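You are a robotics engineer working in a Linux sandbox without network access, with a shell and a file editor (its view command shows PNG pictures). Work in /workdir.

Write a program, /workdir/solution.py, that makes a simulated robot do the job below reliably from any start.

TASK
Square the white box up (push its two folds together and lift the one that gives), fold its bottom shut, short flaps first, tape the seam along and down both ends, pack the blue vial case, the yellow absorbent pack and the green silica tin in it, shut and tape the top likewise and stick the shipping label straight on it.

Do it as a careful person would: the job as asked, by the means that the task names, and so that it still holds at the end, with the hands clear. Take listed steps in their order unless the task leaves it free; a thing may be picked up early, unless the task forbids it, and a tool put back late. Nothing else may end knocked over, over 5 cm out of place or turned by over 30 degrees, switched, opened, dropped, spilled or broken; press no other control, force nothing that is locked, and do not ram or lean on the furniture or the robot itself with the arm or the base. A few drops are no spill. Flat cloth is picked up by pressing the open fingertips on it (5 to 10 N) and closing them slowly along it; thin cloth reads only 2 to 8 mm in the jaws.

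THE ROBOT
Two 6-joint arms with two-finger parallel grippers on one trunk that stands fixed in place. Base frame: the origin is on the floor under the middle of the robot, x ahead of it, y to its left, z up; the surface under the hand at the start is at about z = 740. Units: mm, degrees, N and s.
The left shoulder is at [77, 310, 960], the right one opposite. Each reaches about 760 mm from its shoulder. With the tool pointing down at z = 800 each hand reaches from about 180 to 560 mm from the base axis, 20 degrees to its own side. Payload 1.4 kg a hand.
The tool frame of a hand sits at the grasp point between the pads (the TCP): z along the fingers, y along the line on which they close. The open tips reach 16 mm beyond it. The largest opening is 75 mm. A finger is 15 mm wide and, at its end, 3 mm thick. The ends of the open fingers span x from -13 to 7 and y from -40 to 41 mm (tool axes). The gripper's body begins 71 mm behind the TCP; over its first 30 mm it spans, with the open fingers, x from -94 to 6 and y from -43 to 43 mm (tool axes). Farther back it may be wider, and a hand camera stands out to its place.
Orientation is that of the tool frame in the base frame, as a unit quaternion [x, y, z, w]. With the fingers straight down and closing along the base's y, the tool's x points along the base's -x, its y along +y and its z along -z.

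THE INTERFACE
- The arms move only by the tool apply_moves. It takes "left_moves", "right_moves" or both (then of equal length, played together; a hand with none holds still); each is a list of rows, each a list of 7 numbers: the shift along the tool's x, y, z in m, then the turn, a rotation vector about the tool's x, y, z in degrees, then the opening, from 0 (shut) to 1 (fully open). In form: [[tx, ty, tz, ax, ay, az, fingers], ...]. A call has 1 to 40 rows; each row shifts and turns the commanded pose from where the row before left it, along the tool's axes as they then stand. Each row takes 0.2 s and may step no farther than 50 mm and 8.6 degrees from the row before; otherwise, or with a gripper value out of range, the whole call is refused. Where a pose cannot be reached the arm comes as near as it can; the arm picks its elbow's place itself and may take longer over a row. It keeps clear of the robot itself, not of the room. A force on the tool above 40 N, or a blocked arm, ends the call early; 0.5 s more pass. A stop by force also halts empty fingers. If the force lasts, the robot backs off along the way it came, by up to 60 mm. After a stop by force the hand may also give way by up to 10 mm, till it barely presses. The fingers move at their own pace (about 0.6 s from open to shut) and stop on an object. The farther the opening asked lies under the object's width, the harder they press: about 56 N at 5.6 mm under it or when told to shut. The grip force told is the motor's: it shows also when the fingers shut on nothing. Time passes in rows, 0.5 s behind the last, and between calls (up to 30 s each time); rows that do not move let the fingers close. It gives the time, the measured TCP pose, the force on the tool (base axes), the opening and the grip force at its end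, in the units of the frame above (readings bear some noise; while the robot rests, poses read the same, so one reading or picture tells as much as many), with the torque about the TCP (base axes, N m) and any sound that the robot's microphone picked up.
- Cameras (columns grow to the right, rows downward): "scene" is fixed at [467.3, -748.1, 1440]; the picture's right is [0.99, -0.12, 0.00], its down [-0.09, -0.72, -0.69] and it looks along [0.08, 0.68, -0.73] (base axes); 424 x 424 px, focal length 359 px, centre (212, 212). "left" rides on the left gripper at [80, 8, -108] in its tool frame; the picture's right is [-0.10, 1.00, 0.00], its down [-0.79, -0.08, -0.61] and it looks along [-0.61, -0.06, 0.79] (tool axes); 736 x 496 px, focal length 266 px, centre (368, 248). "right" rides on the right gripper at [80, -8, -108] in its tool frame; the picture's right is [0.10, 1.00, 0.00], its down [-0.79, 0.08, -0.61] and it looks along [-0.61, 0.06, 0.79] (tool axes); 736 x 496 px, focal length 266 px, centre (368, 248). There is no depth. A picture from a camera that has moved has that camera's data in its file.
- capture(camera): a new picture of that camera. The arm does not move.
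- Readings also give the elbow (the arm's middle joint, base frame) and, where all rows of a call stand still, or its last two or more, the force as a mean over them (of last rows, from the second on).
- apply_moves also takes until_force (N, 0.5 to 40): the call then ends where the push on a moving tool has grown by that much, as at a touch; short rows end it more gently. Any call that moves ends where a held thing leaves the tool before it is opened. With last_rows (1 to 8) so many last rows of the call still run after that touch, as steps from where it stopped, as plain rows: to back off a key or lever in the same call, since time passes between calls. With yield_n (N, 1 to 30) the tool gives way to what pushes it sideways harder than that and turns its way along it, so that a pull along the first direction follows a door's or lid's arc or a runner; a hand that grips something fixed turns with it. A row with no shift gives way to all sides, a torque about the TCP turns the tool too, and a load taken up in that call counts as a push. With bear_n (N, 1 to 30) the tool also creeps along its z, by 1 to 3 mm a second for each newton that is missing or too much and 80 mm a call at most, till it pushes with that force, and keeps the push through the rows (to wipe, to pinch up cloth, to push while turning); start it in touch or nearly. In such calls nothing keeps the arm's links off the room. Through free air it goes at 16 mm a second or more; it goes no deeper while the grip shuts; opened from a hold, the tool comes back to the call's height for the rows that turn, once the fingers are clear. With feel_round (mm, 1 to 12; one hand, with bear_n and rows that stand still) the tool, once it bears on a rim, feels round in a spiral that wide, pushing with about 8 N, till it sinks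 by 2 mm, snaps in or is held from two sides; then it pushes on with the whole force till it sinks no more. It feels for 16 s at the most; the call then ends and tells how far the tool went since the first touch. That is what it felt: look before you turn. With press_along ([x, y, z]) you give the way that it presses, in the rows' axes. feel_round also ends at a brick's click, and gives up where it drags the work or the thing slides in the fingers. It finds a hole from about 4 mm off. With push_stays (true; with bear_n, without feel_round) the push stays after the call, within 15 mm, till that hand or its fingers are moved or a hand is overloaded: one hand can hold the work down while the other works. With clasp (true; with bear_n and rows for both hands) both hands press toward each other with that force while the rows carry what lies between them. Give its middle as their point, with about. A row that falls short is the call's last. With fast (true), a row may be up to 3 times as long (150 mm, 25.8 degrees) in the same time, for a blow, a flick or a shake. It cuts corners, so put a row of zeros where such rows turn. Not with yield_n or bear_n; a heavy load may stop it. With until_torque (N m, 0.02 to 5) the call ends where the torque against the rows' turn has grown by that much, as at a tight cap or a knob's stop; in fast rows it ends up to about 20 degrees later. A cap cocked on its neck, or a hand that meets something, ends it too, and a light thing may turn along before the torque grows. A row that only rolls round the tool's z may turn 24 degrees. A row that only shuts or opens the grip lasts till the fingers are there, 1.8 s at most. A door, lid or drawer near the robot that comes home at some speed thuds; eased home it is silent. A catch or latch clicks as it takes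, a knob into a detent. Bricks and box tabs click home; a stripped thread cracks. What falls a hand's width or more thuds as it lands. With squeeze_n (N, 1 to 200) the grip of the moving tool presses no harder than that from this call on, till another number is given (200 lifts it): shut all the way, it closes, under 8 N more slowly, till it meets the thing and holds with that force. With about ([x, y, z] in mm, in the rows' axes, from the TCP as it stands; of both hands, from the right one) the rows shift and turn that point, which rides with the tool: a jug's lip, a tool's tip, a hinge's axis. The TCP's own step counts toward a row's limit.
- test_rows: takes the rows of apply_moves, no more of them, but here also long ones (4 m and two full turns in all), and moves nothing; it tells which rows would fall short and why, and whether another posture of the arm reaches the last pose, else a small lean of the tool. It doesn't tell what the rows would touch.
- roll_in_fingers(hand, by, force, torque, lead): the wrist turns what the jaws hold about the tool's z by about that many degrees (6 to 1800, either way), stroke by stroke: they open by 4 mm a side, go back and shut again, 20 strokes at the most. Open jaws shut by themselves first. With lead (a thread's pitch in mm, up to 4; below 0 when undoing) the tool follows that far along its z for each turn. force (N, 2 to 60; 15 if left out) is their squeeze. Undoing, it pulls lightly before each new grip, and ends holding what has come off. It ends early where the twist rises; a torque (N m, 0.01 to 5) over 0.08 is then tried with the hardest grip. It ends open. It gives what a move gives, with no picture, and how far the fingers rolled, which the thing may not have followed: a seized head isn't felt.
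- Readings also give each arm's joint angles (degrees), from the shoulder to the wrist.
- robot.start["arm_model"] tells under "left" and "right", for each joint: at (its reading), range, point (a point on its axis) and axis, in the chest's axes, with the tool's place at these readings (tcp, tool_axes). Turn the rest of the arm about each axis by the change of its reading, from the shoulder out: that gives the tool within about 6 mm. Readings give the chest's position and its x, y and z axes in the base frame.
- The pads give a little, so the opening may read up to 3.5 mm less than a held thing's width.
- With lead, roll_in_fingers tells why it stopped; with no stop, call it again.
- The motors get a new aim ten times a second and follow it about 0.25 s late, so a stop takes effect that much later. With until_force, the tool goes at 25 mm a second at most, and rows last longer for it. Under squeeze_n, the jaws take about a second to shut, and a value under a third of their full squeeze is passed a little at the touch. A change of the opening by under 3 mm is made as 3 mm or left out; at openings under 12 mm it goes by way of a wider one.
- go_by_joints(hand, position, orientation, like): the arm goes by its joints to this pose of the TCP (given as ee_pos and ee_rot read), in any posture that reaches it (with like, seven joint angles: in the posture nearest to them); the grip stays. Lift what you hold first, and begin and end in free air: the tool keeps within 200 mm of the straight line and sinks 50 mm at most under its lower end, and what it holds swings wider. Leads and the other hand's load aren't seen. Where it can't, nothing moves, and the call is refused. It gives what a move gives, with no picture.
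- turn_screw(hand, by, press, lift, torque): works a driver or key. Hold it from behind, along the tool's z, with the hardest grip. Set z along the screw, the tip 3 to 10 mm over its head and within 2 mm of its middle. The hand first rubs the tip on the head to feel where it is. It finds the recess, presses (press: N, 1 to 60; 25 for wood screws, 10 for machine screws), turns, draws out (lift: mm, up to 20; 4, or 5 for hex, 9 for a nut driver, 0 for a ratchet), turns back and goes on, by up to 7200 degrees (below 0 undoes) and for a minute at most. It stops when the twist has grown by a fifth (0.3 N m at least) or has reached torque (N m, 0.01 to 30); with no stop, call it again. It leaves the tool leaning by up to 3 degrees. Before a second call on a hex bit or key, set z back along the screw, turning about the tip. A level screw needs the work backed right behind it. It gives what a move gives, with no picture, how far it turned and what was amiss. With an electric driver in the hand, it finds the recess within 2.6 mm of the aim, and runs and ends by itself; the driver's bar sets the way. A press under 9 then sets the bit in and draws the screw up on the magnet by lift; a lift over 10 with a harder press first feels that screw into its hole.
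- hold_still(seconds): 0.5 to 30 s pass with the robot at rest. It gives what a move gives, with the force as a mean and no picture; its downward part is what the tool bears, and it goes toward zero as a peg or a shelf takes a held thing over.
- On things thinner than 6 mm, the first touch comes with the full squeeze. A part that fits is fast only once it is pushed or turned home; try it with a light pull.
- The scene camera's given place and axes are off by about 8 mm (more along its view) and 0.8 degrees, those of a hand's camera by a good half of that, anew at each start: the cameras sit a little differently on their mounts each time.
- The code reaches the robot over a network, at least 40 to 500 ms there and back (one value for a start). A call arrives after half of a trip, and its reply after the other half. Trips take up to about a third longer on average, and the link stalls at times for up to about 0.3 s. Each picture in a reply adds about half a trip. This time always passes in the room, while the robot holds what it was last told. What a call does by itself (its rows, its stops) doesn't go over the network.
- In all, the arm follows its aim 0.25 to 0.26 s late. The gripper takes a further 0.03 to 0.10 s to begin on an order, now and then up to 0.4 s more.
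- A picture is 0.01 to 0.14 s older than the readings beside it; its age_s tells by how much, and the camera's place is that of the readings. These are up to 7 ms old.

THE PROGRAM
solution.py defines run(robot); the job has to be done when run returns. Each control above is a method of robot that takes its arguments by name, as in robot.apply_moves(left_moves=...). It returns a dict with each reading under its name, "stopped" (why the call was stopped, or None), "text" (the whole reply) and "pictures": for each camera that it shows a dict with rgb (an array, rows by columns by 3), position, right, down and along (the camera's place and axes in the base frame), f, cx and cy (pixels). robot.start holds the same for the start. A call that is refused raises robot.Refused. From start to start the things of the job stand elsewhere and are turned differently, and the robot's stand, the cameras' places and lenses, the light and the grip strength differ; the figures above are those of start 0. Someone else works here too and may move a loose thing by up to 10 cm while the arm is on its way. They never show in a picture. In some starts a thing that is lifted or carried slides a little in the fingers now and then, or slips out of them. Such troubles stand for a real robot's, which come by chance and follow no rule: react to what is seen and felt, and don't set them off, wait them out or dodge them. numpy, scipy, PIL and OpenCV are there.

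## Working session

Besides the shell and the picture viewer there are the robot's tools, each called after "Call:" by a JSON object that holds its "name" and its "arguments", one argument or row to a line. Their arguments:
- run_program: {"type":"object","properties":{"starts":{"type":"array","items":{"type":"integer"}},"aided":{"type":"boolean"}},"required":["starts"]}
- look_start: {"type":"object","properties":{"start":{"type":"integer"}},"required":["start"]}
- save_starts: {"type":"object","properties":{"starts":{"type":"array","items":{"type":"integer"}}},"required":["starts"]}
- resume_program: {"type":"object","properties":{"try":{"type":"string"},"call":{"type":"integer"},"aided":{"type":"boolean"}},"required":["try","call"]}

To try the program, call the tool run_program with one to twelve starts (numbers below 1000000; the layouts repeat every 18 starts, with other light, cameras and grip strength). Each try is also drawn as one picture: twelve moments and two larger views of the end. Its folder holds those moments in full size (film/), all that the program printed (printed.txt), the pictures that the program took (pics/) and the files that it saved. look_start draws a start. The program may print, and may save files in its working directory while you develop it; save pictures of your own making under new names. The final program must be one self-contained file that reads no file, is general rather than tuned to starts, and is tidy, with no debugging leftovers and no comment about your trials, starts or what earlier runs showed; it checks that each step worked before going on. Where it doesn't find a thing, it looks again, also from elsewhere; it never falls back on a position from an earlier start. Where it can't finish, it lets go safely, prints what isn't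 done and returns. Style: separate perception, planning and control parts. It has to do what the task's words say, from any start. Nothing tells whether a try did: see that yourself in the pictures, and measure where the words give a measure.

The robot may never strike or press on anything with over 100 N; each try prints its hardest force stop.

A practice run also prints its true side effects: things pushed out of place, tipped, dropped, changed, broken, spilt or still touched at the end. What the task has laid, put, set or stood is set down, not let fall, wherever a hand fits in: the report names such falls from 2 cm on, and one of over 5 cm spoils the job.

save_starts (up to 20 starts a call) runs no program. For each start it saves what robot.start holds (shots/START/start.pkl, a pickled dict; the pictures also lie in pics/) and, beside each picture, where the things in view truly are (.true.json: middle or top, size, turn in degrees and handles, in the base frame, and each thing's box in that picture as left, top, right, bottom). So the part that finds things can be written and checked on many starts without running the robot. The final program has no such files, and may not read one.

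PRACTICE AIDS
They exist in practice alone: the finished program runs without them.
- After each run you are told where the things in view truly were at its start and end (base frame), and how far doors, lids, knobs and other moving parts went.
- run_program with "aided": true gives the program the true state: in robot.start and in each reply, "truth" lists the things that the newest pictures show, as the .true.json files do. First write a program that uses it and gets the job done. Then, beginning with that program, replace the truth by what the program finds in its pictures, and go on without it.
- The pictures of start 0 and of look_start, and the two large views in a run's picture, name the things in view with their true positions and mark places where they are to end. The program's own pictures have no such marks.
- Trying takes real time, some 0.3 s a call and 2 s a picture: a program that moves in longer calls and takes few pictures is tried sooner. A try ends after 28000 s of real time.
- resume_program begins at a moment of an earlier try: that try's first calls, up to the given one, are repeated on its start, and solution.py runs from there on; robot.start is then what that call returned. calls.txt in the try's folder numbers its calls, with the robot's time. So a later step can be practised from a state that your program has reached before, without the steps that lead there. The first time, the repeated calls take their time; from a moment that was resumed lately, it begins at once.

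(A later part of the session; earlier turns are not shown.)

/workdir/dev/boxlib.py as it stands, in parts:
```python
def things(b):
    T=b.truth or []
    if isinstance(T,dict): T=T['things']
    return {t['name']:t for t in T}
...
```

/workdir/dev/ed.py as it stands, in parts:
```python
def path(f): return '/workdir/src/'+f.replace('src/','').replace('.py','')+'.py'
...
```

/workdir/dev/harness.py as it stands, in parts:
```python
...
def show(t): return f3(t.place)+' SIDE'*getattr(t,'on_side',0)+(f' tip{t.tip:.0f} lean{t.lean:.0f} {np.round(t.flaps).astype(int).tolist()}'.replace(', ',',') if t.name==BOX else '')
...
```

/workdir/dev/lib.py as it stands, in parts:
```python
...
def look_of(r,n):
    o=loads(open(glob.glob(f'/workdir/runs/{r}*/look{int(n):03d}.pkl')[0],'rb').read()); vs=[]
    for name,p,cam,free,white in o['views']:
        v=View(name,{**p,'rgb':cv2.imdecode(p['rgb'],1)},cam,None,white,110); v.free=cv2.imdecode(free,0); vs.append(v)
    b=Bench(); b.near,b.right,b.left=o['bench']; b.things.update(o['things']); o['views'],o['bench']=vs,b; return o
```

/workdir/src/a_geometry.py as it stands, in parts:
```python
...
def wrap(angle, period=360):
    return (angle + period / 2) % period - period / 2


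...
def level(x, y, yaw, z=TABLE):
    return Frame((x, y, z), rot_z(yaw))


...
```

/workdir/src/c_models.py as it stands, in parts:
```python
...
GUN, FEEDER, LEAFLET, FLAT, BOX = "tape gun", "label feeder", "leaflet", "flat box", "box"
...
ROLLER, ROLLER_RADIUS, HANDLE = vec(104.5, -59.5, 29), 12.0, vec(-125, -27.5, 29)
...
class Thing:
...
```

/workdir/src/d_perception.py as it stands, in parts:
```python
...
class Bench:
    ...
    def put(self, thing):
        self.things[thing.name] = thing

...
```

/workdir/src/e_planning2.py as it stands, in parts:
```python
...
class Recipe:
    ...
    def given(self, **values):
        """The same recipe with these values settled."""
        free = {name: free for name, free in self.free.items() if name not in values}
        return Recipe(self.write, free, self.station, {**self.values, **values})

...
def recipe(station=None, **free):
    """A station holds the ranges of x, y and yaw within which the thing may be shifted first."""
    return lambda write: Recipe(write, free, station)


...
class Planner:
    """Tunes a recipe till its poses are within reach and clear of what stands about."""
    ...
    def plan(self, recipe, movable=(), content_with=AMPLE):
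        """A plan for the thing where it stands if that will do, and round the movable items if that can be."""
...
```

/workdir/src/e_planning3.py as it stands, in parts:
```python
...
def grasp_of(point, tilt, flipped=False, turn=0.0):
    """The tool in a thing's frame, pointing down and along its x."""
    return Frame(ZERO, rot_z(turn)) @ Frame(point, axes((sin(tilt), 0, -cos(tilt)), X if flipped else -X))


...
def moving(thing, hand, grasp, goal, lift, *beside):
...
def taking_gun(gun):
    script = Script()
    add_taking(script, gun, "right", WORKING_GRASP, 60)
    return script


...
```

```bash
cd /workdir && cat src/c_models.py
```

```text
class Model(namedtuple("Model", "edges tangents skin colours blocks")):
    """What a thing looks like: points on its edges and on its coloured skin, and its bulk."""

    def at(self, frame):
        return Model(frame @ self.edges, self.tangents @ frame.R.T, frame @ self.skin, self.colours,
                     [Block(frame @ b.frame, b.half) for b in self.blocks])


def joined(*models):
    arrays = [np.concatenate(group) for group in list(zip(*models))[:4]]
    return Model(*arrays, [b for model in models for b in model.blocks])


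def spread(half, spacing):
    count = max(1, round(2 * half / spacing))
    return ((np.arange(count) + 0.5) / count * 2 - 1) * half


def cuboid(size, colour, centre=ZERO, spacing=12.0):
    """A cuboid, or a plate if one side of it is nought."""
    half = np.asarray(size, float) / 2
    edges, tangents, skin = [], [], []
    for k in range(3):
        i, j = (k + 1) % 3, (k + 2) % 3
        if half[k]:
            for a, b in set(product((-half[i], half[i]), (-half[j], half[j]))):
                along = spread(half[k], spacing)[:, None] * EYE[k]
                edges += list(along + a * EYE[i] + b * EYE[j])
                tangents += [EYE[k]] * len(along)
        if half[i] and half[j]:
            grid = product({-half[k], half[k]}, spread(half[i], spacing * 1.5), spread(half[j], spacing * 1.5))
            skin += [c * EYE[k] + a * EYE[i] + b * EYE[j] for c, a, b in grid]
    model = Model(np.array(edges), np.array(tangents), np.array(skin), np.full(len(skin), colour),
                  [block(ZERO, size)])
    return model.at(Frame(centre))


def drum(radius, height, colour, centre=ZERO, hollow=0.0):
    """An upright cylinder, or a disc if it has no height."""
    angles = np.linspace(0, 360, int(radius * 0.8), endpoint=False)
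    ring = np.column_stack([cos(angles), sin(angles), 0 * angles])
    top, rims = UP * height / 2, {-height / 2, height / 2}
    skin = np.vstack([ring * (radius - 5) + top, ring * (hollow + 5) + top, ring * radius])
    side = radius * 2 * cos(45)
    model = Model(np.vstack([ring * radius + UP * z for z in rims]), np.vstack([np.cross(UP, ring)] * len(rims)),
                  skin, np.full(len(skin), colour),
                  [block(ZERO, (side, side, height), rot_z(a)) for a in (0, 30, 60)])
    return model.at(Frame(centre))


def outline(corners, spacing=10.0):
    """Edges alone, from pairs of corners."""
    runs = [line(a, b, spacing) for a, b in corners]
    tangents = [np.tile(unit(run[-1] - run[0]), (len(run), 1)) for run in runs]
    return Model(np.vstack(runs), np.vstack(tangents), np.zeros((0, 3)), np.array([], str), [])


def skin_of(model):
    return model._replace(edges=model.edges[:0], tangents=model.tangents[:0])


def edges_of(model):
    return model._replace(skin=model.skin[:0], colours=model.colours[:0])


def fingers_model():
    """The outline of the open fingers as their own camera sees it, in the tool's axes."""
    edges = vec(((3.3, 3.6, 16), (7.7, 6.2, -16)), ((7.7, 6.7, -18), (7.7, 17.6, -43)),
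                ((-11.3, 1.2, 16), (-31.3, 0.5, -17)), ((3.7, 1.4, 18), (-8.3, 1.2, 18)))
    edges = edges + vec(0, FULL_OPENING / 2, 0)
    return outline([*edges, *(edges * vec(1, -1, 1))], 3)


# --- things that lie on the table; their frames are on it -----------------------------

CASE, PACK, TIN = "blue vial case", "yellow absorbent pack", "green silica tin"
GUN, FEEDER, LEAFLET, FLAT, BOX = "tape gun", "label feeder", "leaflet", "flat box", "box"
ITEM_SIZE = {CASE: vec(85, 50, 38), PACK: vec(90, 52, 30), TIN: vec(48, 48, 36)}
LABEL, BARE_FEEDER = "shipping label", "empty feeder"
LOOSE = (*ITEM_SIZE, GUN, FEEDER)
LABEL_SIZE, LABEL_PLACE, LABEL_PINCH = vec(114, 76, 0), vec(-25.7, 0, 75.5), 17.0
LABEL_BED = vec(*product(range(-40, 21, 6), range(-28, 29, 7), [LABEL_PLACE[2]]))
ROLLER, ROLLER_RADIUS, HANDLE = vec(104.5, -59.5, 29), 12.0, vec(-125, -27.5, 29)
HUB, HUB_RADIUS = vec(0, 0, 54), 37.5

# How each thing is held: its width in the fingers, how far they open for it, the squeeze, and its weight.
Holding = namedtuple("Holding", "width opening squeeze weight")
HOLDING = {CASE: Holding(50, 1.0, 15, 1), PACK: Holding(51, 1.0, 10, 0.5), TIN: Holding(48, 1.0, 15, 0.5),
           GUN: Holding(21, 0.7, 200, 4), LABEL: Holding(0, 0.45, 200, 0)}


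def flat_box_model():
    """Its x lies along the folds, and the fold that gives is at y = -185."""
    corners = []
    for side in (-1, 1):
        corners += [((126.8 * side, -178, 13), (126.8 * side, 28, 13)),
                    ((123 * side, 43, 12.7), (123 * side, 178, 7.8)),
                    ((58 * side, -183.5, 13), (120 * side, -183.5, 13)),
                    ((56 * side, 182.7, 7.8), (118 * side, 182.7, 7.8))]
    return joined(outline(corners), skin_of(cuboid((246, 366, 0), "white", (0, 0, 7), 14)))


def gun_model():
    """The gun lies on its side, with its x from the handle toward the roller."""
    return joined(cuboid((129, 22, 28), "red", HANDLE, 9), drum(ROLLER_RADIUS, 48, "dark", ROLLER),
                  drum(54, 48, "orange", (0, 0, 30), hollow=38), drum(HUB_RADIUS, 0, "red", HUB))


# The tape on its way from the roll to the roller.
LOOSE_TAPE = cuboid((106, 0, 48), "orange", spacing=5).at(Frame((52, -63, 29), rot_z(-9.5)))
FEEDER_BODY = cuboid((107, 118, 73), "dark", (4.7, 0, 36.5))
MODELS = {
    CASE: cuboid(ITEM_SIZE[CASE], "blue", (0, 0, 19), 7),
    PACK: cuboid(ITEM_SIZE[PACK], "yellow", (0, 0, 15), 7),
    TIN: drum(24, 36, "green", (0, 0, 18)),
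    GUN: gun_model(),
    FEEDER: joined(FEEDER_BODY, cuboid(LABEL_SIZE, "white", LABEL_PLACE, 6)),
    BARE_FEEDER: FEEDER_BODY,
    LABEL: cuboid(LABEL_SIZE + 25 * UP, "white", -12 * UP),     # with the room into which it droops
    LEAFLET: cuboid((297, 420, 0), "grey", spacing=20).at(placing((-148.5, 0, 0), ZERO, rot_y(-63))),
    FLAT: flat_box_model(),
}


@dataclass(frozen=True)
class Thing:
    name: str
    place: Frame
    is_round, on_side = False, False

    @property
    def ways_up(self):
        return [self]

    @property
    def form(self):
        return MODELS[self.name]

    @property
    def holding(self):
        return HOLDING[self.name]

    @cached_property
    def model(self):
        return self.form.at(self.place)

    def at(self, place):
        return replace(self, place=place)


@dataclass(frozen=True)
class Item(Thing):
    """One of the things to be packed. After a fall it may lie on its side."""
    may_have_fallen: bool = False
    on_side: bool = False

    @property
    def size(self):
        return ITEM_SIZE[self.name][[0, 2, 1] if self.on_side else [0, 1, 2]]

    @property
    def form(self):
        if not self.on_side:
            return MODELS[self.name]
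        length, width, height = self.size / 2
        form = MODELS[self.name].at(placing(UP * width, UP * height, rot_x(90)))
        flanks = outline([((x, -width, height), (x, width, height)) for x in (-length, length)], 5)
        return joined(form, flanks) if self.name == TIN else form

    @property
    def ways_up(self):
        return [self, replace(self, on_side=not self.on_side)] if self.may_have_fallen else [self]

    @property
    def holding(self):
        return HOLDING[self.name]._replace(width=self.size[1])

    @property
    def is_round(self):
        return self.name == TIN and not self.on_side


def thing_at(name, place, lost=False):
    return Item(name, place, may_have_fallen=lost) if name in ITEM_SIZE else Thing(name, place)


# --- the box, once it is open ---------------------------------------------------------

HALF_LENGTH, HALF_WIDTH, FLAP, HALF_CARD = 112.0, 77.0, 75.0, 2.0
SHORT_HINGE, LONG_HINGE, LID = 47.0, 51.0, 53.0
# The flaps of one end, and the walls that they hang on, are numbered left, right, near, far.
SHORT_FLAPS, LONG_FLAPS = (0, 1), (2, 3)
HINGE_HEIGHT = (SHORT_HINGE, SHORT_HINGE, LONG_HINGE, LONG_HINGE)
HALF_HINGE = (HALF_WIDTH, HALF_WIDTH, HALF_LENGTH, HALF_LENGTH)
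# Points that the tape must cover, on both sides of the seam and down the end at which it is cut.
SEAM = vec(*product(range(-100, 101, 20), (-8, 8), [LID + 1]))
TAIL = vec(*product([HALF_LENGTH + 3], (-8, 0, 8), (LID - 16, LID - 24, LID - 32)))
# Points inside the open box, and points on the tape that the label hides.
INSIDE = vec(*product(range(-100, 101, 5), range(-70, 71, 5), [0]))
UNDER_LABEL = vec(*product(range(-45, 46, 5), (4, 12), [LID + 1]))
UPRIGHT, SHUT = (0.0, 0.0, 0.0, 0.0), (90.0, 90.0, 90.0, 90.0)


def card(width, height, centre=ZERO):
    """An upright plate whose colour counts only on its outside, toward y."""
    plate = cuboid((width, 0, height), "grey", centre)
    return plate._replace(skin=plate.skin + vec(0, 3.1, 0))


WALL_PLATES = [card(2 * half, 2 * height) for half, height in zip(HALF_HINGE, HINGE_HEIGHT)]
FLAP_PLATES = [card(2 * half - 8, FLAP, UP * FLAP / 2) for half in HALF_HINGE]


def walls(lean):
    """The frames in the middle of the walls, each with its y outward."""
    across = vec(sin(lean), cos(lean), 0) * HALF_WIDTH
    return (Frame((HALF_LENGTH, 0, 0), rot_z(-90 - lean)), Frame((-HALF_LENGTH, 0, 0), rot_z(90 - lean)),
            Frame(across), Frame(-across, rot_z(180)))


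@lru_cache(maxsize=256)
def carton_form(lean, flaps, bottom_shut):
    parts = []
    for k, wall in enumerate(walls(lean)):
        parts += [WALL_PLATES[k].at(wall), FLAP_PLATES[k].at(wall @ Frame(UP * HINGE_HEIGHT[k], rot_x(flaps[k]))),
                  FLAP_PLATES[k].at(wall @ Frame(-UP * HINGE_HEIGHT[k], rot_x(180 - 90 * bottom_shut)))]
    return joined(*parts)


@dataclass(frozen=True)
class Carton(Thing):
    """The box. Its x runs along its length to the left and its z to the end that is worked on.

    place: the frame on the table under its middle, with x along the box
    tip: 0 with that end up, 90 with it toward the robot, 180 with it down
    lean: how far the walls are out of square
    flaps: how far that end's left, right, near and far flaps are folded in
    in_doubt: the flaps that have been worked on since they were last seen
    """
    tip: float = 0.0
    lean: float = 0.0
    flaps: tuple = UPRIGHT
    bottom_shut: bool = False
    in_doubt: tuple = ()

    @property
    def depth(self):
        """How far the end that points down lies from the middle."""
        return LID if self.bottom_shut and self.tip < 90 else LONG_HINGE + FLAP

    @cached_property
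    def attitude(self):
        half_width = HALF_CARD + HALF_WIDTH * cos(self.lean)
        return Frame(UP * (half_width * abs(sin(self.tip)) + self.depth * abs(cos(self.tip))), rot_x(-self.tip))

    @property
    def frame(self):
        return self.place @ self.attitude

    @property
    def top(self):
        """The frame in the middle of the shut flaps of a standing box."""
        return self.frame @ Frame(UP * LID)

    def hinge(self, flap, angle):
        """The frame on the hinge of a flap that is folded in by an angle, with z along the flap and y outward."""
        return self.frame @ walls(self.lean)[flap] @ Frame(UP * HINGE_HEIGHT[flap], rot_x(angle))

    def folded(self, angle, *flaps):
        return replace(self, flaps=tuple(float(angle) if k in flaps else old for k, old in enumerate(self.flaps)))

    def expected(self, angle, *flaps):
        return replace(self.folded(angle, *flaps), in_doubt=flaps)

    def surrounds(self, thing):
        return bool(np.all(np.abs(self.place.inverse @ thing.place.p)[:2] < (HALF_LENGTH, HALF_WIDTH)))

    @property
    def upsets(self):
        """The states in which a mishap may leave the box."""
        states = ((0, 0), (90, 0), *(((180, 0),) if self.bottom_shut else ((90, 40), (90, 75))))
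        return [replace(self, tip=tip, lean=lean) for tip, lean in states if self.flaps == UPRIGHT]

    def without(self, *flaps):
        """The model with no bulk where these flaps are."""
        return self.model._replace(blocks=[b for k, b in enumerate(self.model.blocks) if k % 3 != 1 or k // 3 not in flaps])

    @property
    def form(self):
        return carton_form(self.lean, self.flaps, self.bottom_shut).at(self.attitude)

    @property
    def solid(self):
        """The model with the room between the walls filled."""
        inside = 2 * vec(HALF_LENGTH - HALF_WIDTH * abs(sin(self.lean)), HALF_WIDTH * cos(self.lean), SHORT_HINGE)
        return self.model._replace(blocks=[*self.model.blocks, Block(self.frame, inside / 2)])
```

```bash
cd /workdir && grep -n "^def \|^class \|    def " src/d_perception.py && sed -n '/^class Bench/,$p' src/d_perception.py
```

```text
14:def smeared(image, blur):
20:class View:
23:    def __init__(self, name, picture, camera, robot, white, nearest=110):
33:    def _contours(self, centres, radii):
43:    def project(self, points, camera=None):
47:    def rays(self, pixels):
52:    def read(self, image, pixels):
58:    def unhidden(self, points, blocks):
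71:    def shows(self, points, blocks=()):
76:    def coloured(self):
90:    def tones(self):
94:    def likeness(self, colour, blur):
100:    def edge_field(self, blur):
111:    def crossings(self, points, tangents, reach):
135:    def features(self):
145:def edge_match(view, points, tangents, blur):
153:def skin_match(view, points, colours, blur):
161:def agreement(model, views, blocks=(), blur=1):
171:def nudged(frame, values):
175:def search(form, guess, reach, turn, views, blocks=()):
182:    def score(trials, blur):
200:def edge_pairs(model, view, blocks, reach):
209:def refine(build, spreads, views, blocks=()):
217:        def misfit(change):
226:def robust_step(misfit, values, spreads, scale):
242:def support(model, views, blocks=()):
260:def share_coloured(points, colour, views, blocks):
267:def locate(form, guess, reach, turn, views, blocks=()):
274:def fit_thing(guess, reach, turn, views, blocks):
280:def fit_carton(guess, reach, turn, views, blocks):
294:    def build(values):
301:def crept(carton, views, blocks):
308:def fit_across(model, direction, views, blocks):
315:def slide_in_jaws(hub, view):
337:def adjusted(frame, values):
341:def align_camera(views, model, spreads, blocks=()):
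345:    def score(values):
355:        def misfit(change):
365:def mount_from_fingers(hand, views):
372:def matched_rays(views):
387:class Calibration:
390:    def __init__(self, views, readings, mounts):
396:    def result(self, hand, errors=None):
401:    def _cameras(self, errors):
406:    def _ray_misfit(self, cameras):
413:    def _correct(self, change):
418:    def fit_features(self):
423:    def fit_things(self, things):
427:        def placed(values):
430:        def model(values):
436:            def misfit(change):
449:def white_of(views):
473:def colour_map(views, colours, height):
484:def telling(views, thing):
489:class Bench:
492:    def __init__(self):
497:    def table(self):
501:    def fixtures(self):
505:    def blocks(self, *without):
509:    def put(self, thing):
512:    def inset(self, points):
517:    def measure_table(self, views):
524:    def spot(self, name, views):
533:    def find(self, name, views, others=()):
540:        def guesses():
566:    def review(self, views, *without):
575:class Eyes:
578:    def __init__(self, robot, arms):
584:    def look(self, *names, hiding=HANDS):
598:    def calibrate(self, views, readings, bench):
class Bench:
    """What is known of the table and of the things on it."""

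    def __init__(self):
        self.things = {}
        self.near, self.right, self.left = GRID_X[0], GRID_Y[0], GRID_Y[-1]

    @property
    def table(self):
        return block((self.near + 400, (self.left + self.right) / 2, TABLE - 50), (800, self.left - self.right, 100))

    @property
    def fixtures(self):
        """The trunk, and the wall that may stand at the table's left edge."""
        return [*TRUNK, block((self.near + 200, self.left + 90, TABLE + 400), (1400, 200, 1000))]

    def blocks(self, *without):
        """Everything that stands on the table or about it."""
        return self.fixtures + [b for name, thing in self.things.items() if name not in without for b in thing.model.blocks]

    def put(self, thing):
        self.things[thing.name] = thing

    def inset(self, points):
        """How far points lie inside the table's edges."""
        x, y = points[..., 0], points[..., 1]
        return np.minimum(x - self.near, np.minimum(y - self.right, self.left - y))

    def measure_table(self, views):
        bare = colour_map(views, ["table"], 0) > 0.45
        rows, columns = np.flatnonzero(bare.sum(1) > 30), np.flatnonzero(bare.sum(0) > 12)
        if not len(rows) or not len(columns):
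            raise Trouble("the table is not to be seen")
        self.near, self.right, self.left = GRID_X[rows[0]], GRID_Y[columns[0]], GRID_Y[columns[-1]]

    def spot(self, name, views):
        """Where on the table the thing's colours show best, if anywhere."""
        colours, height, width = CLUES[name][:3]
        within = self.inset(GRID) > 25 * (name in (FEEDER, LEAFLET, BOX))
        if name in (FLAT, BOX, LEAFLET):
            within &= (GRID[..., 0] > 700) if name == LEAFLET else (GRID[..., 0] < 640)
        share = cv2.GaussianBlur(colour_map(views, colours, height) * within, (0, 0), width / 15)
        return GRID.reshape(-1, 3)[share.argmax()] if share.max() > 0.2 else None

    def find(self, name, views, others=()):
        """Looks for a thing as it is expected, then anywhere, also in the other states given.

        Tells whether it was found.
        """
        blocks, known = self.blocks(name), self.things.get(name)

        def guesses():
            if known:
                yield [(known, 0, 0), *((thing, 20, 8) for thing in (known, *others))]
                yield [(thing, 105, 25) for thing in (known, *others)]
            spot = self.spot(name, views)
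            if spot is not None:
                place = level(750 if name == LEAFLET else spot[0], spot[1], known.place.yaw if known else 0)
                states = (*(known or thing_at(name, place, lost=True)).ways_up, *others)
                yield [(thing.at(place), *CLUES[name][3:]) for thing in states]

        best, most = None, 0
        for group in guesses():
            for guess, reach, turn in group:
                if not telling(views, guess):
                    continue
                thing = fit_thing(guess, reach, turn, telling(views, guess), blocks)
                share, shown = support(thing.model, telling(views, thing), blocks)
                evidence = (share - 0.45) * shown / len(thing.model.edges)
                if share > LIKELY and evidence > 1.1 * most:
                    best, most, sure = thing, evidence, share > SURE
            if best and sure:
                break
        if best:
            self.put(best)
        return bool(best)

    def review(self, views, *without):
        """Finds anew the things that the views show to have left their places."""
        for name, thing in list(self.things.items()):
            if name not in without and name in LOOSE:
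                share, shown = support(thing.model, telling(views, thing), self.blocks(name))
                if shown > 25 and share < LIKELY:
                    self.find(name, views)


class Eyes:
    """Takes pictures and knows where the cameras truly are."""

    def __init__(self, robot, arms):
        self.robot, self.arms = robot, arms
        self.mounts = {hand: camera_mount(hand) for hand in HANDS}
        self.white = {name: np.ones(3) for name in CAMERAS}
        self.scene = None

    def look(self, *names, hiding=HANDS):
        """Views from the cameras named, or from all, without the parts in which the hiding arms show."""
        robot = balls(*(arm_shape(hand, self.arms.joints(hand), self.arms.width(hand) / FULL_OPENING)
                        for hand in hiding))
        views = []
        for name in names or CAMERAS:
            picture = self.robot.capture(camera=name)["pictures"][name]
            if name in HANDS:
                camera = self.arms.tool(name) @ self.mounts[name]
            else:
                camera = self.scene or Frame(picture["position"], axes(picture["along"], picture["right"]))
            views.append(View(name, picture, camera, robot, self.white[name]))
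        return views

    def calibrate(self, views, readings, bench):
        """From the survey's views and the joint readings that go with those of the hands."""
        of = {name: [view for view in views if view.name == name] for name in CAMERAS}
        self.white = {name: white_of(of[name]) for name in CAMERAS}
        for view in views:
            view.white = self.white[view.name]
        close = [view for view in views if view.name in HANDS]
        fit = Calibration(close, readings, {hand: mount_from_fingers(hand, of[hand]) for hand in HANDS})
        fit.fit_features()
        spots = {name: bench.spot(name, close) for name in (FLAT, *ITEM_SIZE)}
        rough = [fit_thing(thing_at(name, level(*spot[:2], 0)), *CLUES[name][3:], close[::3], TRUNK)
                 for name, spot in spots.items() if spot is not None]
        if not rough:
            raise Trouble("neither the box nor what goes in it is to be seen")
        for thing in fit.fit_things(rough):
            bench.put(thing)
        self.mounts = {hand: fit.result(hand)[1] for hand in HANDS}
        self.arms.recalibrate({hand: fit.result(hand)[0] for hand in HANDS})
        bench.measure_table(close)
        for name in (*LOOSE, LEAFLET, FLAT):
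            if not bench.find(name, close):
                bench.things.pop(name, None)
        known = joined(*(thing.model for thing in bench.things.values()))
        self.scene = align_camera(of["scene"], known, vec(6, 6, 10, 0.7, 0.7, 0.7), TRUNK)
```

```bash
cd /workdir && ls runs/114_start26 | head -80 | tr '\n' ' '; grep -n "grip\|Trouble\|failed\|slide\|gun" runs/114_start26/log.txt | tail -50; sed -n '/^def slide_in_jaws/,/^def adjusted/p' src/d_perception.py
```

```text
calls.txt cp_0.pkl cp_1.pkl cp_10.pkl cp_2.pkl cp_3.pkl cp_4.pkl cp_5.pkl cp_6.pkl cp_7.pkl cp_8.pkl cp_9.pkl cp_err.pkl cp_r463.pkl cp_r476.pkl cp_r486.pkl cp_r496.pkl cp_r506.pkl cp_r516.pkl film film.png log.txt look033.pkl look040.pkl look044.pkl look063.pkl look067.pkl look074.pkl look078.pkl look093.pkl look097.pkl look105.pkl look113.pkl look117.pkl look125.pkl look129.pkl look133.pkl look143.pkl look147.pkl look154.pkl look158.pkl look166.pkl look174.pkl look181.pkl look185.pkl look189.pkl look194.pkl look195.pkl look196.pkl look205.pkl look219.pkl look222.pkl look225.pkl look228.pkl look232.pkl look239.pkl look243.pkl look250.pkl look254.pkl look261.pkl look265.pkl look281.pkl look285.pkl look289.pkl look296.pkl look304.pkl look306.pkl look310.pkl look317.pkl look321.pkl look325.pkl look332.pkl look340.pkl look342.pkl look346.pkl look353.pkl look357.pkl look361.pkl look368.pkl look377.pkl 31: parking_gun  w0.0 0s  
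32:  [129] pe gun (606,-396,-5) T (598,-407,-6) z769 0s
33:  [133] pe gun (607,-395,-5) T (598,-407,-6) z769 0s
34:  [143] pe gun (524,-420,62) T (516,-434,61) z769 0s
49: taking_gun  w0.0 0s  
50:  [185] pe gun (520,-425,62) T (516,-434,61) z769 0s
51:  [189] pe gun (521,-424,62) T (516,-434,61) z769 0s
53:  [194] slide_in_jaws 5.50327272515015
63:  [219] pe gun (520,-427,62) T (517,-435,61) z769 0s
141: taking_gun  w0.0 0s  
142:  [453] pe gun (521,-427,62) T (517,-435,61) z769 0s
143:  [457] pe gun (521,-425,62) T (517,-435,61) z769 0s
146:A try failed, as a move was stopped: stopped in row 13 (right hand): the held thing left the tool; the commanded pose is now the measured one.
149:  [476] pe gun (706,-479,72) T  1s
151: FAIL taking_gun (706,-479,72) marg1@ready0=181 xtures/0@take2=54
152: FAIL parking_gun (706,-479,72) marg1@ready0=161 xtures/0@ready0=51 box/2@carry6=11
153:A try failed, as there is no room to work on the tape gun.
157: FAIL taking_gun (706,-479,72) marg1@ready0=181 xtures/0@take2=54
158: FAIL parking_gun (706,-479,72) marg1@ready0=161 xtures/0@ready0=51 box/2@carry7=11
159:A try failed, as there is no room to work on the tape gun.
163: FAIL taking_gun (706,-479,72) marg1@ready0=181 xtures/0@take2=54
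164: FAIL parking_gun (706,-479,72) marg1@ready0=161 xtures/0@ready0=51 box/2@carry7=11
165:A try failed, as there is no room to work on the tape gun.
169: FAIL taking_gun (706,-479,72) marg1@ready0=181 xtures/0@take2=54
170: FAIL parking_gun (706,-479,72) marg1@ready0=161 xtures/0@ready0=51 box/2@carry6=11
171:A try failed, as there is no room to work on the tape gun.
175: FAIL taking_gun (706,-479,72) marg1@ready0=181 xtures/0@take2=54
176: FAIL parking_gun (706,-479,72) marg1@ready0=161 xtures/0@ready0=51 box/2@carry6=11
177:A try failed, as there is no room to work on the tape gun.
181: FAIL taking_gun (706,-479,72) marg1@ready0=181 xtures/0@take2=54
182: FAIL parking_gun (706,-479,72) marg1@ready0=161 xtures/0@ready0=51 box/2@carry6=11
183:A try failed, as there is no room to work on the tape gun.
184:ERR Trouble('7 tries in a row failed') ['persist:2521']
def slide_in_jaws(hub, view):
    """How far the red hub of the tape gun is seen to lie from the frame in which it is expected."""
    patches = cv2.findContours(view.coloured["red"].astype(np.uint8), cv2.RETR_EXTERNAL, cv2.CHAIN_APPROX_NONE)[0]
    if not patches:
        return np.inf
    rim, eye = cv2.convexHull(max(patches, key=cv2.contourArea))[:, 0], hub.inverse @ view.camera
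    rays = view.rays(rim[rim[:, 1] > 6]) @ eye.R.T
    if len(rays) < 8:
        return np.inf
    x, y, _ = (eye.p - rays * eye.p[2] / rays[:, 2:]).T
    a, b, c = np.linalg.lstsq(np.column_stack([2 * x, 2 * y, 1 + 0 * x]), x * x + y * y, rcond=None)[0]
    return np.linalg.norm(eye.p + (vec(a, b, 0) - eye.p) * HUB_RADIUS / np.sqrt(a * a + b * b + c))


# --- calibration ----------------------------------------------------------------------

# How far an arm's joint readings and its camera's place and turn may be off, and how much
# further the camera may stray in any one posture.
ARM_SPREADS = vec(0.7, 0.6, 0.6, 1.5, 2, 2.5, 0.8, 0.8, 1.5, 0.3, 0.3, 0.3)
STRAY_SPREADS = vec(1.2, 1.2, 1.2, 0.18, 0.18, 0.18)


def adjusted(frame, values):
```

```bash
cd /workdir && cat dev/harness.py 2>/dev/null | head -150; ls dev | tr '\n' ' '
```

```text
# ---- development harness ----
import pickle,sys,types,time,base64,io,traceback,zlib
np.set_printoptions(precision=1,suppress=True,linewidth=200)
class Proxy:
    def __init__(s,robot,n=0): s.robot=robot; s.n=n; s.start=robot.start; s.Refused=robot.Refused; s.truth={}; s.clock=0
    def __getattr__(s,name):
        f=getattr(s.robot,name)
        def call(**k):
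            s.n+=1; o=f(**k); t=o.get('truth') or []; t=t['things'] if isinstance(t,dict) else t
            s.clock=o.get('clock',s.clock)
            if name=='capture':
                for x in t: s.truth[x['name']]=dict(x,n=s.n)
            if o.get('heard') or o.get('stopped'): print(f'  [{s.n}] heard',o.get('heard'),'stopped',o.get('stopped'))
            odd=[l for l in o.get('text','').split('\n') if l and not l.startswith(("stops so far",'left_','right_','clock','chest','truth','heard','left joints','right joints','stopped'))] if name!='capture' else []
            if odd: print(f'  [{s.n}] TEXT',' '.join(odd)[:300])
            return o
        return call
def _new(c): return object.__new__(c)
class _P(pickle.Pickler):
    def persistent_id(s,o):
        if isinstance(o,Proxy): return 'robot'
        if isinstance(o,(type,types.FunctionType)) and globals().get(o.__name__) is o and o.__module__==__name__: return o.__name__
    def reducer_override(s,o):
        if isinstance(o,Thing): return type(o),tuple(getattr(o,f) for f in o.__dataclass_fields__)
        if isinstance(o,(Load,Aim,Block,Balls)): return type(o),tuple(o)
        if isinstance(o,Frame): return Frame,(o.p,o.R)
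        if isinstance(o,(Job,Eyes,Bench)): return _new,(type(o),),o.__dict__
        if isinstance(o,Arms): return _new,(Arms,),{**o.__dict__,'reply':{k:v for k,v in o.reply.items() if k not in('pictures','truth')}}
        return NotImplemented
class _U(pickle.Unpickler):
    robot=None
    def persistent_load(s,i): return s.robot if i=='robot' else thing_at if i=='Thing' else (lambda *a:Load(*a[:2])) if i=='Load' else globals()[i]
def dumps(o): b=io.BytesIO(); _P(b).dump(o); return b.getvalue()
def loads(b,robot=None): u=_U(io.BytesIO(b)); u.robot=robot; return u.load()
def f3(p): return f'({p.p[0]:.0f},{p.p[1]:.0f},{p.yaw:.0f})'
def show(t): return f3(t.place)+' SIDE'*getattr(t,'on_side',0)+(f' tip{t.tip:.0f} lean{t.lean:.0f} {np.round(t.flaps).astype(int).tolist()}'.replace(', ',',') if t.name==BOX else '')
def true_of(name,T,n):
    T={k:v for k,v in T.items() if v['n']>n-4}; V=np.array
    if name in (BOX,FLAT):
        if 'white box' not in T: return ''
        if name==FLAT: return f3(level(*T['white box']['centre'][:2],T['white box']['yaw']+90)@Frame((0,-75,0)))
        W={k:T['white box %s wall'%k] for k in ('right','back','left') if 'white box %s wall'%k in T}; F=V(T['white box']['centre'],float)
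        if not W: return 'no wall'
        z=-unit(next(iter(W.values()))['axis'])
        if 'back' in W: e=unit(V(W['back']['pivot'],float)-W['back']['centre']); c=(F+W['back']['centre'])/2
        elif 'right' in W: e=unit(V(W['right']['pivot'])-F); c=F+W['right']['centre']-W['right']['pivot']
        else: h=V(W['left']['pivot'],float)-W['left']['centre']; c=F+h; e=unit(F+2*h-W['left']['pivot'])
        fl=' '.join(f"{k.split()[2][0]}{k.split()[3][0]}{v.get('now',0):.0f}" for k,v in T.items() if k.endswith('flap') and abs(v.get('now',0))>3)
        return f"({c[0]:.0f},{c[1]:.0f},{bearing(e[1],e[0])%180:.0f}) z{c[2]:.0f} tip{np.degrees(np.arccos(z[2])):.0f} wall{next(iter(W.values())).get('now',0):.0f} {fl}"
    k={GUN:'red tape gun',LEAFLET:'box leaflet'}.get(name,name)
    if k not in T: return ''
    f=level(*T[k]['centre'][:2],T[k]['yaw']+90*(name==FEEDER))
    return f3(f@Frame((37.5,8.5,0)) if name==GUN else f)+f" z{T[k]['centre'][2]:.0f}"
COL='marg1 tab1 body1 fing1 marg2 tab2 body2 fing2 arms held edge'.split()
def why(pl,script,lim=3):
    own,oth=pl.shortfalls(script); names=[n for n,r in script.items() for _ in r]; o=[]
    for j in range(own.shape[1]):
        i=own[:,j].argmax()
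        if own[i,j]>lim: o.append(f'{COL[j]}@{names[i]}{i}={own[i,j]:.0f}')
    for j in range(oth.shape[1]):
        i=oth[:,j].argmax()
        if oth[i,j]>lim and pl.names[j] not in ITEM_SIZE: o.append(f'{pl.names[j][-6:]}/{i%4}@{names[i//4]}{i//4}={oth[i,j]:.0f}')
    return ' '.join(o)
WHY_SHIFT=False; R_=None; LOOKS={}
def instrument():
    find,plan,look=Bench.find,Planner.plan,Eyes.look
    def find2(s,name,views,others=()):
        t=time.process_time(); was=s.things.get(name); ok=find(s,name,views,others)
        if R_.n>45 or not ok: print(f'  [{R_.n}] {name[-6:]}',show(s.things[name]) if ok else 'NOT FOUND, guess '+(show(was) if was else ''),'T',true_of(name,R_.truth,R_.n),f'{time.process_time()-t:.0f}s')
        return ok
    def plan2(s,rec,*mv):
        t=time.process_time(); w=rec.write
        while hasattr(w,'func'): w=w.func
        try: p=plan(s,rec,*mv)
        except Trouble:
            p=s._tune(rec,rec.station,ITEM_SIZE); print(' FAIL',w.__name__,f3(p.place or s.thing.place),why(s,p.script)); raise
        if p.place and WHY_SHIFT: h=s._tune(rec,None,ITEM_SIZE); print('   here',f3(s.thing.place),why(s,h.script))
        print(f' {w.__name__}','->'+f3(p.place) if p.place else '',f'w{p.worst:.1f} {time.process_time()-t:.0f}s',[k[-4:] for k in p.in_the_way] or '',why(s,p.script)); return p
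    def look2(s,*names,**k):
        vs=look(s,*names,**k)
        if s.scene is not None:
            d=dict(n=R_.n,job=JOB,views=[(v.name,{**v.picture,'rgb':cv2.imencode('.jpg',v.rgb,[1,97])[1]},v.camera,cv2.imencode('.png',v.free)[1],v.white) for v in vs],things=dict(JOB.things),truth=dict(R_.truth),tools={h:s.arms.tool(h) for h in HANDS},load=dict(s.arms.load),bench=(JOB.bench.near,JOB.bench.right,JOB.bench.left))
            open(f'look{R_.n:03d}.pkl','wb').write(dumps(d))
        return vs
    play=Arms._play
    def play2(s,tracks,options):
        try: return play(s,tracks,options)
        finally:
            f=sys._getframe(2)
            while f.f_code.co_name in('follow','grip','travel','move'): f=f.f_back
            o=f'{R_.n} {f.f_code.co_name} {len(next(iter(tracks.values())))}r'
            for h in tracks:
                a=tracks[h][-1]; t=s.tool(h); o+=f" | {h[0]} at {(a.tool@a.at).round().astype(int)} off {t@a.at-a.tool@a.at} {t.apart(a.tool)[1]:.0f}d ask {a.push.round().astype(int)} push {s.pushing(h,a.at).round().astype(int)} F {np.round(s.reply[h+'_force']).astype(int)} w {s.width(h):.1f}"
            open('moves.txt','a').write(' '.join(o.split()).replace('[ ','[')+'\n')
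    Arms._play=play2
    rec=Job.recover
    def logged(name):
        f=globals()[name]
        def g(*a): r=f(*a); print(f'  [{R_.n}]',name,r); return r
        globals()[name]=g
    logged('slide_in_jaws'); logged('fit_across')
    def rec2(s): checkpoint(f'r{R_.n}'); return rec(s)
    Job.recover=rec2
    Bench.find,Planner.plan,Eyes.look=find2,plan2,look2
def checkpoint(tag):
    open(f'cp_{tag}.pkl','wb').write(dumps((R_.n,JOB))); print(f'== {tag} call {R_.n} t={R_.clock:.0f}',flush=True)
def snap(tag=''):
    JOB.eyes.look(); print(f'  [{R_.n}] {tag}',true_of(BOX,R_.truth,R_.n))
def run(robot):
    global R_,JOB
    R_=Proxy(robot); instrument()
    import builtins
    def say(*a,**k):
        t=' '.join(map(str,a)); open('log.txt','a').write(t+'\n')
        if EXTRA or t.startswith(('A try','ERR',' FAIL','Giving','END')): builtins.print((f'[{R_.n}] ' if not EXTRA else '')+t[:230],flush=True)
    globals()['print']=say
    if STATE: R_.n,JOB=loads(zlib.decompress(base64.b64decode(STATE)),R_)
    else: JOB=Job(R_)
    job=JOB
    JOB.__dict__.setdefault('movable',set(ITEM_SIZE))
    if isinstance(JOB.packed,set): JOB.packed={k:Item(k,Frame()) for k in JOB.packed}
    try:
        if EXTRA: exec(EXTRA,globals(),) 
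        for k,(what,step) in enumerate(job.steps()):
            if FIRST<=k<LAST:
                checkpoint(k); print('  ',what)
                job.persist(step) if hasattr(job,'persist') and not RAW else step()
        checkpoint(min(LAST,99)); print('END',f'cpu {time.process_time():.0f}')
    except Exception:
        e=sys.exc_info(); print('ERR',repr(e[1])[:200],[f'{f.name}:{f.lineno}' for f in traceback.extract_tb(e[2])][1:]); checkpoint('err')
bench1.pkl bench13.pkl bench14.pkl bench4.pkl bench8.pkl boxlib.py cal_test.py calba.py calba2.py calba3.py calfit.py calfree.pkl calmatch.pkl calposes.pkl cam.py camerr.py collect.py crop.py dry.py drystubs.py dryx.py e1.py e10.py e11.py e2.py e3.py e4.py e5.py e6.py e7.py e8.py e9.py ed.py ends.py fake.py feet.py fitkin.py flapcurves.py flapcurves0.pkl flapcurves1.pkl flapdata.pkl flapdata.py geo.py gunlib.py gunortho.py harness.py kin.py last layouts.pkl layouts.py lib.py lib0.py m.py mem.py memlog.sh mk mk.py ortho.py pick_poses.py rel.py reloc.py search1.py search2.py search3.py shifts.py slides.py stiff.py t.py t1.py t10.py t11.py t12.py t13.py t14.py t15.py t16.py t2.py t3.py t4.py t5.py t6.py t7.py t8.py t9.py tapes.py top.py tp.py truecams.pkl two.py view.py vl.py win.py x0.py x1.py x2.py 
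```

```bash
cd /workdir && grep -n "pick_up\|take_gun\| tape \|put_back" runs/114_start26/moves.txt | cut -c1-220 | tail -14; echo; grep -l "held thing left" runs/1[01]*/log.txt | tr '\n' ' '; echo; for f in runs/10[0-9]_*/log.txt runs/11[0-9]_*/log.txt; do grep -H "held thing left\|slid in" $f | grep "A try" | cut -c1-170; done
```

```text
150:292 pick_up 6r | l at [352 225 813] off [-3.6 -2. -2.7] 0d ask [0 0 0] push [-1 0 9] F [-1 0 -3] w 50.2
165:323 pick_up 3r | l at [467 437 789] off [-2. -4.4 1.3] 1d ask [0 0 0] push [-1 0 -2] F [-2 -1 1] w 74.9
166:326 pick_up 5r | l at [478 432 746] off [-3.5 -4.7 0.5] 1d ask [0 0 0] push [-1 0 -1] F [-5 -1 1] w 74.9
167:327 pick_up 2r | l at [478 432 746] off [-2.2 -4. -0.4] 1d ask [0 0 0] push [-1 0 1] F [-1 0 -1] w 51.7
168:328 pick_up 6r | l at [478 432 806] off [-2.4 -4. -2.1] 0d ask [0 0 0] push [-1 0 4] F [-1 -1 -1] w 51.7
183:359 pick_up 3r | r at [315 -284 794] off [-1.3 -4.6 1. ] 0d ask [0 0 0] push [0 1 -3] F [0 0 2] w 74.9
184:362 pick_up 5r | r at [320 -284 749] off [-2.5 -4.9 1.2] 0d ask [0 0 0] push [0 1 -4] F [0 1 1] w 74.9
185:363 pick_up 2r | r at [320 -284 749] off [-2.3 -5.7 0.4] 0d ask [0 0 0] push [0 1 -1] F [0 1 0] w 47.1
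186:364 pick_up 6r | r at [320 -284 809] off [-1.7 -5.3 -1.5] 0d ask [0 0 0] push [0 0 6] F [-1 0 -4] w 46.7
232:455 pick_up 3r | r at [501 -522 790] off [-2. -4.8 -0.3] 0d ask [0 0 0] push [2 1 -2] F [-5 5 0] w 52.1
233:458 pick_up 5r | r at [507 -512 747] off [-1.8 -5.3 0.2] 0d ask [0 0 0] push [2 1 -3] F [-2 2 2] w 52.1
234:459 pick_up 2r | r at [507 -512 747] off [-1.6 -5.1 -0.9] 0d ask [0 0 0] push [2 1 -2] F [-4 3 1] w 21.7
235:460 pick_up 6r | r at [507 -512 807] off [-1.2 -4.3 -2.8] 0d ask [0 0 0] push [1 1 5] F [0 0 -9] w 23.9
236:463 tape 39r | r at [640 -310 1006] off [-36.1 -145.1 -61.3] 107d ask [0 0 0] push [0 0 0] F [-3 1 -2] w 0.0 | l at [424 -118 945] off [-12.4 199.3 66.9] 16d ask [0 0 0] push [0 0 0] F [0 0 0] w 74.9

runs/101_start31/log.txt runs/104_start37/log.txt runs/114_start26/log.txt runs/114_start40/log.txt 
runs/101_start25/log.txt:A try failed, as the tape gun has slid in the fingers.
runs/101_start31/log.txt:A try failed, as a move was stopped: stopped in row 10 (left hand): the held thing left the tool; the commanded pose is now the measured one.
runs/104_start37/log.txt:A try failed, as the tape gun has slid in the fingers.
runs/104_start37/log.txt:A try failed, as a move was stopped: stopped in row 33 (right hand): the held thing left the tool; the commanded pose is now the measured one.
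runs/114_start23/log.txt:A try failed, as the tape gun has slid in the fingers.
runs/114_start26/log.txt:A try failed, as a move was stopped: stopped in row 13 (right hand): the held thing left the tool; the commanded pose is now the measured one.
runs/114_start37/log.txt:A try failed, as the tape gun has slid in the fingers.
runs/114_start37/log.txt:A try failed, as the tape gun has slid in the fingers.
runs/114_start40/log.txt:A try failed, as a move was stopped: stopped in row 14 (left hand): the held thing left the tool; the commanded pose is now the measured one.
runs/114_start41/log.txt:A try failed, as the tape gun has slid in the fingers.
runs/114_start42/log.txt:A try failed, as the tape gun has slid in the fingers.
```

```bash
cd /workdir && for f in runs/10[0-9]_*/moves.txt runs/11[0-9]_*/moves.txt; do echo -n "$f: "; grep "pick_up" $f | awk '{w=$NF; if (w>15 && w<32) printf "%s:%s ", $1, w}'; echo; done | grep -v ": $" | head -50
```

```text
runs/100_start0/moves.txt: 127:21.7 128:21.7 183:22.0 184:22.0 479:21.7 480:21.7 525:21.7 526:25.7 
runs/100_start1/moves.txt: 127:21.8 128:21.8 183:21.8 184:21.8 454:21.8 455:21.8 501:21.8 502:21.8 
runs/100_start2/moves.txt: 130:21.8 131:21.8 186:21.8 187:21.8 463:21.8 464:21.8 490:21.8 491:21.8 536:21.8 537:21.8 
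runs/100_start3/moves.txt: 145:21.8 146:21.8 201:21.8 202:21.8 460:21.8 461:21.8 505:21.8 506:21.8 
runs/100_start4/moves.txt: 138:21.8 139:21.8 194:21.8 195:21.8 463:21.8 464:21.8 513:21.8 514:21.8 
runs/100_start6/moves.txt: 140:21.8 141:21.8 196:21.8 197:21.8 453:21.8 454:21.8 499:21.8 500:21.8 
runs/101_start25/moves.txt: 140:21.7 141:21.7 196:21.7 197:21.7 221:21.7 222:21.7 521:21.7 522:21.7 578:21.7 579:21.7 
runs/101_start27/moves.txt: 147:21.7 148:21.7 221:21.7 222:21.7 506:21.7 507:21.7 552:21.7 553:21.7 
runs/101_start28/moves.txt: 122:21.8 123:21.8 189:21.8 190:21.8 
runs/101_start29/moves.txt: 154:21.9 155:21.9 210:21.9 211:21.9 491:21.9 492:21.9 547:21.9 548:21.9 
runs/101_start31/moves.txt: 144:21.7 145:21.7 211:21.7 212:21.7 547:21.7 548:21.7 603:21.7 604:21.7 
runs/101_start32/moves.txt: 140:21.8 141:21.8 218:21.8 219:21.8 494:21.8 495:21.8 540:21.8 541:21.8 
runs/101_start33/moves.txt: 160:21.8 161:21.8 216:21.8 217:21.8 473:21.8 474:21.8 518:21.8 519:21.8 
runs/101_start34/moves.txt: 147:21.8 148:21.8 203:21.8 204:21.8 480:21.8 481:21.8 526:21.8 527:21.8 
runs/103_start28/moves.txt: 535:21.8 536:21.8 
runs/104_start26/moves.txt: 194:21.7 195:21.7 250:21.7 251:21.7 303:21.7 304:21.7 355:21.7 356:21.7 408:21.7 409:21.7 461:21.7 462:21.7 
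runs/104_start28/moves.txt: 125:21.8 126:21.8 226:21.8 227:21.8 257:21.8 258:21.8 579:21.8 580:21.8 625:21.8 626:21.8 
runs/104_start30/moves.txt: 139:21.8 140:21.8 195:21.8 196:21.8 470:21.8 471:21.8 515:21.8 516:21.8 
runs/104_start35/moves.txt: 158:21.8 159:21.8 214:21.9 215:21.8 535:21.8 536:21.8 581:21.8 582:21.8 
runs/104_start36/moves.txt: 141:21.9 142:21.9 197:21.9 198:21.9 505:21.9 506:21.9 551:21.9 552:21.9 
runs/104_start37/moves.txt: 141:21.8 142:21.8 197:21.8 198:21.8 260:21.8 261:21.8 285:21.8 286:21.8 338:21.8 339:21.8 391:21.8 392:21.8 
runs/104_start38/moves.txt: 150:21.8 151:21.8 206:21.8 207:21.8 471:21.8 472:21.8 517:21.8 518:21.8 
runs/114_start23/moves.txt: 173:21.8 174:21.8 229:21.8 230:21.8 508:21.8 509:21.8 533:21.8 534:21.8 591:21.8 592:21.8 
runs/114_start26/moves.txt: 135:21.7 136:21.7 191:21.7 192:21.7 459:21.7 460:23.9 
runs/114_start37/moves.txt: 172:21.8 173:21.8 250:21.8 251:21.8 275:21.8 276:21.8 541:21.8 542:21.8 567:21.8 568:21.8 614:21.8 615:21.8 
runs/114_start39/moves.txt: 159:21.8 160:21.8 215:21.8 216:21.8 487:21.8 488:21.8 533:21.8 534:21.8 
runs/114_start40/moves.txt: 146:21.9 147:21.9 202:21.9 203:21.9 533:21.9 534:21.9 579:21.9 580:21.9 
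runs/114_start41/moves.txt: 220:21.8 221:21.8 287:21.8 288:21.8 556:21.8 557:21.8 585:21.8 586:21.8 642:21.8 643:21.8 
runs/114_start42/moves.txt: 159:21.7 160:21.7 215:21.7 216:21.7 240:21.7 241:21.7 647:21.7 648:21.7 694:21.7 695:21.7 
runs/114_start43/moves.txt: 152:21.9 153:21.9 219:21.9 220:21.9 525:21.9 526:21.9 571:21.9 572:21.9 
```

```bash
cd /workdir && cat dev/lib.py | head -70; sed -n 1,60p src/a_geometry.py | head -5; grep -n "JOINT_LOW\|JOINT_HIGH" src/a_geometry.py | head -3; cat dev/drystubs.py
```

```text
import pickle,glob,time,sys
for f in sorted(glob.glob('/workdir/src/[a-y]_*.py')): exec(compile(open(f).read(),f,'exec'))
exec(open('/workdir/dev/harness.py').read())
np.set_printoptions(precision=1,suppress=True,linewidth=200)
def given(p): return Frame(p['position'],np.column_stack([p['right'],p['down'],p['along']]))
def mkview(p,white=np.ones(3)):
    c=p['cam']; robot=balls(*(arm_shape(h,p['q'][h],p['w'][h]/75) for h in HANDS))
    return View(c,p,given(p) if c=='scene' else tool_at(c,p['q'][c])@camera_mount(c),robot,white,110)
def truth_of(log):
    T={}
    for p in log:
        t=p['truth'] or []; t=t['things'] if isinstance(t,dict) else t
        for x in t: T[x['name']]=x
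    return T
def true_frames(T):
    o={}
    for n,k,d in ((CASE,CASE,0),(PACK,PACK,0),(TIN,TIN,0),(GUN,'red tape gun',0),(FEEDER,'label feeder',90)):
        if k in T: o[n]=level(*T[k]['centre'][:2],T[k]['yaw']+d)
    if GUN in o: o[GUN]=o[GUN]@Frame((37.5,8.5,0))
    if 'white box' in T: o[FLAT]=level(*T['white box']['centre'][:2],T['white box']['yaw']+90)@Frame((0,-75,0))
    if 'box leaflet' in T: o[LEAFLET]=level(*T['box leaflet']['centre'][:2],T['box leaflet']['yaw']+90)@Frame((-96.5,0,0))
    return o
def overlay(view,model,blocks=(),scale=1):
    im=cv2.resize(view.rgb[:,:,::-1],None,fx=scale,fy=scale,interpolation=cv2.INTER_CUBIC); m=cv2.resize(view.free,im.shape[1::-1])==0; im[m]=(im[m]*0.7+[60,0,0]).astype(np.uint8)
    s=view.shows(model.edges,[*model.blocks,*blocks]); u=(view.project(model.edges[s])[0]+.5)*scale-.5
    for x in u: cv2.circle(im,tuple((x*16).astype(int).tolist()),20,(255,0,255),-1,cv2.LINE_AA,4)
    return im
def montage(ims,cols,w=None,name='a'):
    if w: ims=[cv2.resize(i,(w,int(i.shape[0]*w/i.shape[1])),interpolation=cv2.INTER_AREA) for i in ims]
    H=max(i.shape[0] for i in ims); W=max(i.shape[1] for i in ims); ims=[cv2.copyMakeBorder(i,0,H-i.shape[0],0,W-i.shape[1],0) for i in ims]; ims+=[ims[0]*0]*(-len(ims)%cols)
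    cv2.imwrite(f'/workdir/v/{name}.png',np.vstack([np.hstack(ims[i:i+cols]) for i in range(0,len(ims),cols)]))
def diff(a,b,period=360): return np.r_[(a.p-b.p)[:2],wrap(a.yaw-b.yaw,period)]

def look_of(r,n):
    o=loads(open(glob.glob(f'/workdir/runs/{r}*/look{int(n):03d}.pkl')[0],'rb').read()); vs=[]
    for name,p,cam,free,white in o['views']:
        v=View(name,{**p,'rgb':cv2.imdecode(p['rgb'],1)},cam,None,white,110); v.free=cv2.imdecode(free,0); vs.append(v)
    b=Bench(); b.near,b.right,b.left=o['bench']; b.things.update(o['things']); o['views'],o['bench']=vs,b; return o
"""Sets up a flat carton, packs it, tapes it shut and labels it, with two arms.

The parts are: geometry, models of the things, perception, planning, control and the job.
Lengths are in mm, angles in degrees and forces in N, in the robot's base frame.
"""
151:JOINT_LOW, JOINT_HIGH = vec(-148, -88, 2, -88, -88, -118), vec(148, 118, 175, 88, 88, 118)
197:    return min((q - JOINT_LOW).min(), (JOINT_HIGH - q).min(), (bend ** 2 / 51 if bend > 0 else bend) - 1)
rf=Route.find
def rf2(s,*a,**k):
    t=time.process_time()
    try: w=rf(s,*a,**k)
    except Trouble: print('   ROUTE FAIL',s.hand,s.ends,s.margin); raise
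    if time.process_time()-t>3: print(f'   route {s.hand} {time.process_time()-t:.0f}s',len(w),s.ends)
    return w
Route.find=rf2
Bench.find=lambda s,name,*a: name in s.things
fit_across=lambda *a:3
share_coloured=lambda p,c,*a:0 if c=='pale' or len(p)==len(UNDER_LABEL) else 1
def lf(s):
    recipe=s.prepare(opening.given(height=UPPER_LAYER),FLAT); sc=recipe(s.things[FLAT]); s.arms.follow(sc['sound']+sc['take']+sc['lift'],4); s.things.pop(FLAT); return sc
Job.lift_fold=lf
slide_in_jaws=lambda *a:0
_pl=Arms._play
def _pl2(s,*a): _pl(s,*a); s.heard='rip'
Arms._play=_pl2
```

```bash
cd /workdir && export OMP_NUM_THREADS=1 && cat > dev/t1.py <<'EOF'
import sys; sys.path.insert(0,'dev'); from lib import *
o=look_of('114_start26',476); b=o['bench']; job=o['job']
print({k:show(v) for k,v in b.things.items()}, b.near,b.right,b.left)
def cg(tilt,flipped): return grasp_of((-99.5, HANDLE[1], 21), tilt, flipped)
@recipe(x=(400, 520, 640), y=(-560, -420, -250), yaw=(30, 62, 100), lift=(15, 25, 60), tilt=(-35, 20, 60), flipped=[False,True])
def parking2(gun, x, y, yaw, lift, tilt, flipped):
    script = moving(gun, "right", cg(tilt,flipped), level(x, y, yaw), lift)
    script.update({"next " + name: run for name, run in taking_gun(script.result).items()})
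    return script
@recipe(x=(400, 520, 640), y=(-560, -420, -250), lift=(15, 25, 60), tilt=(-35, 20, 60), flipped=[False,True])
def turning(gun, x, y, turn, lift, tilt, flipped):
    return moving(gun, "right", cg(tilt,flipped), level(x, y, gun.place.yaw+turn), lift)
for x,y in ((520,-430),(620,-430),(700,-430),(700,-300),(400,-450)):
    s=''
    for yaw in range(-135,181,45):
        g=Thing(GUN,level(x,y,yaw)); b.put(g); pl=Planner(b,job.arms.offsets,g); r=''
        for nm,rec in (('T',taking_gun),('P',parking2),('R',turning.given(turn=np.clip(wrap(62-yaw),-70,70)))):
            try: p=pl.plan(rec); r=nm+('f' if p.values.get('flipped') else '')+f'{p.worst:.0f}'; break
            except NoRoom: r='--'
        s+=f' {yaw}:{r}'
    print(x,y,s,flush=True)
EOF
time python dev/t1.py
```

```text
{'label feeder': '(505,276,20)', 'leaflet': '(697,68,8)', 'box': '(482,-179,134) tip0 lean0 [90,90,46,46]'} 260 -560 690
520 -430  -135:Pf4 -90:P5 -45:P0 0:P0 45:T0 90:P1 135:Pf6 180:Pf0
620 -430  -135:-- -90:-- -45:P0 0:P0 45:Pf1 90:-- 135:-- 180:--
700 -430  -135:-- -90:-- -45:-- 0:P0 45:-- 90:-- 135:-- 180:--
700 -300  -135:-- -90:-- -45:-- 0:P6 45:P1 90:-- 135:-- 180:--
400 -450  -135:Pf0 -90:T5 -45:P0 0:P1 45:T0 90:T7 135:Pf1 180:Pf0
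real	1m50.322s
user	1m49.925s
sys	0m0.131s
```

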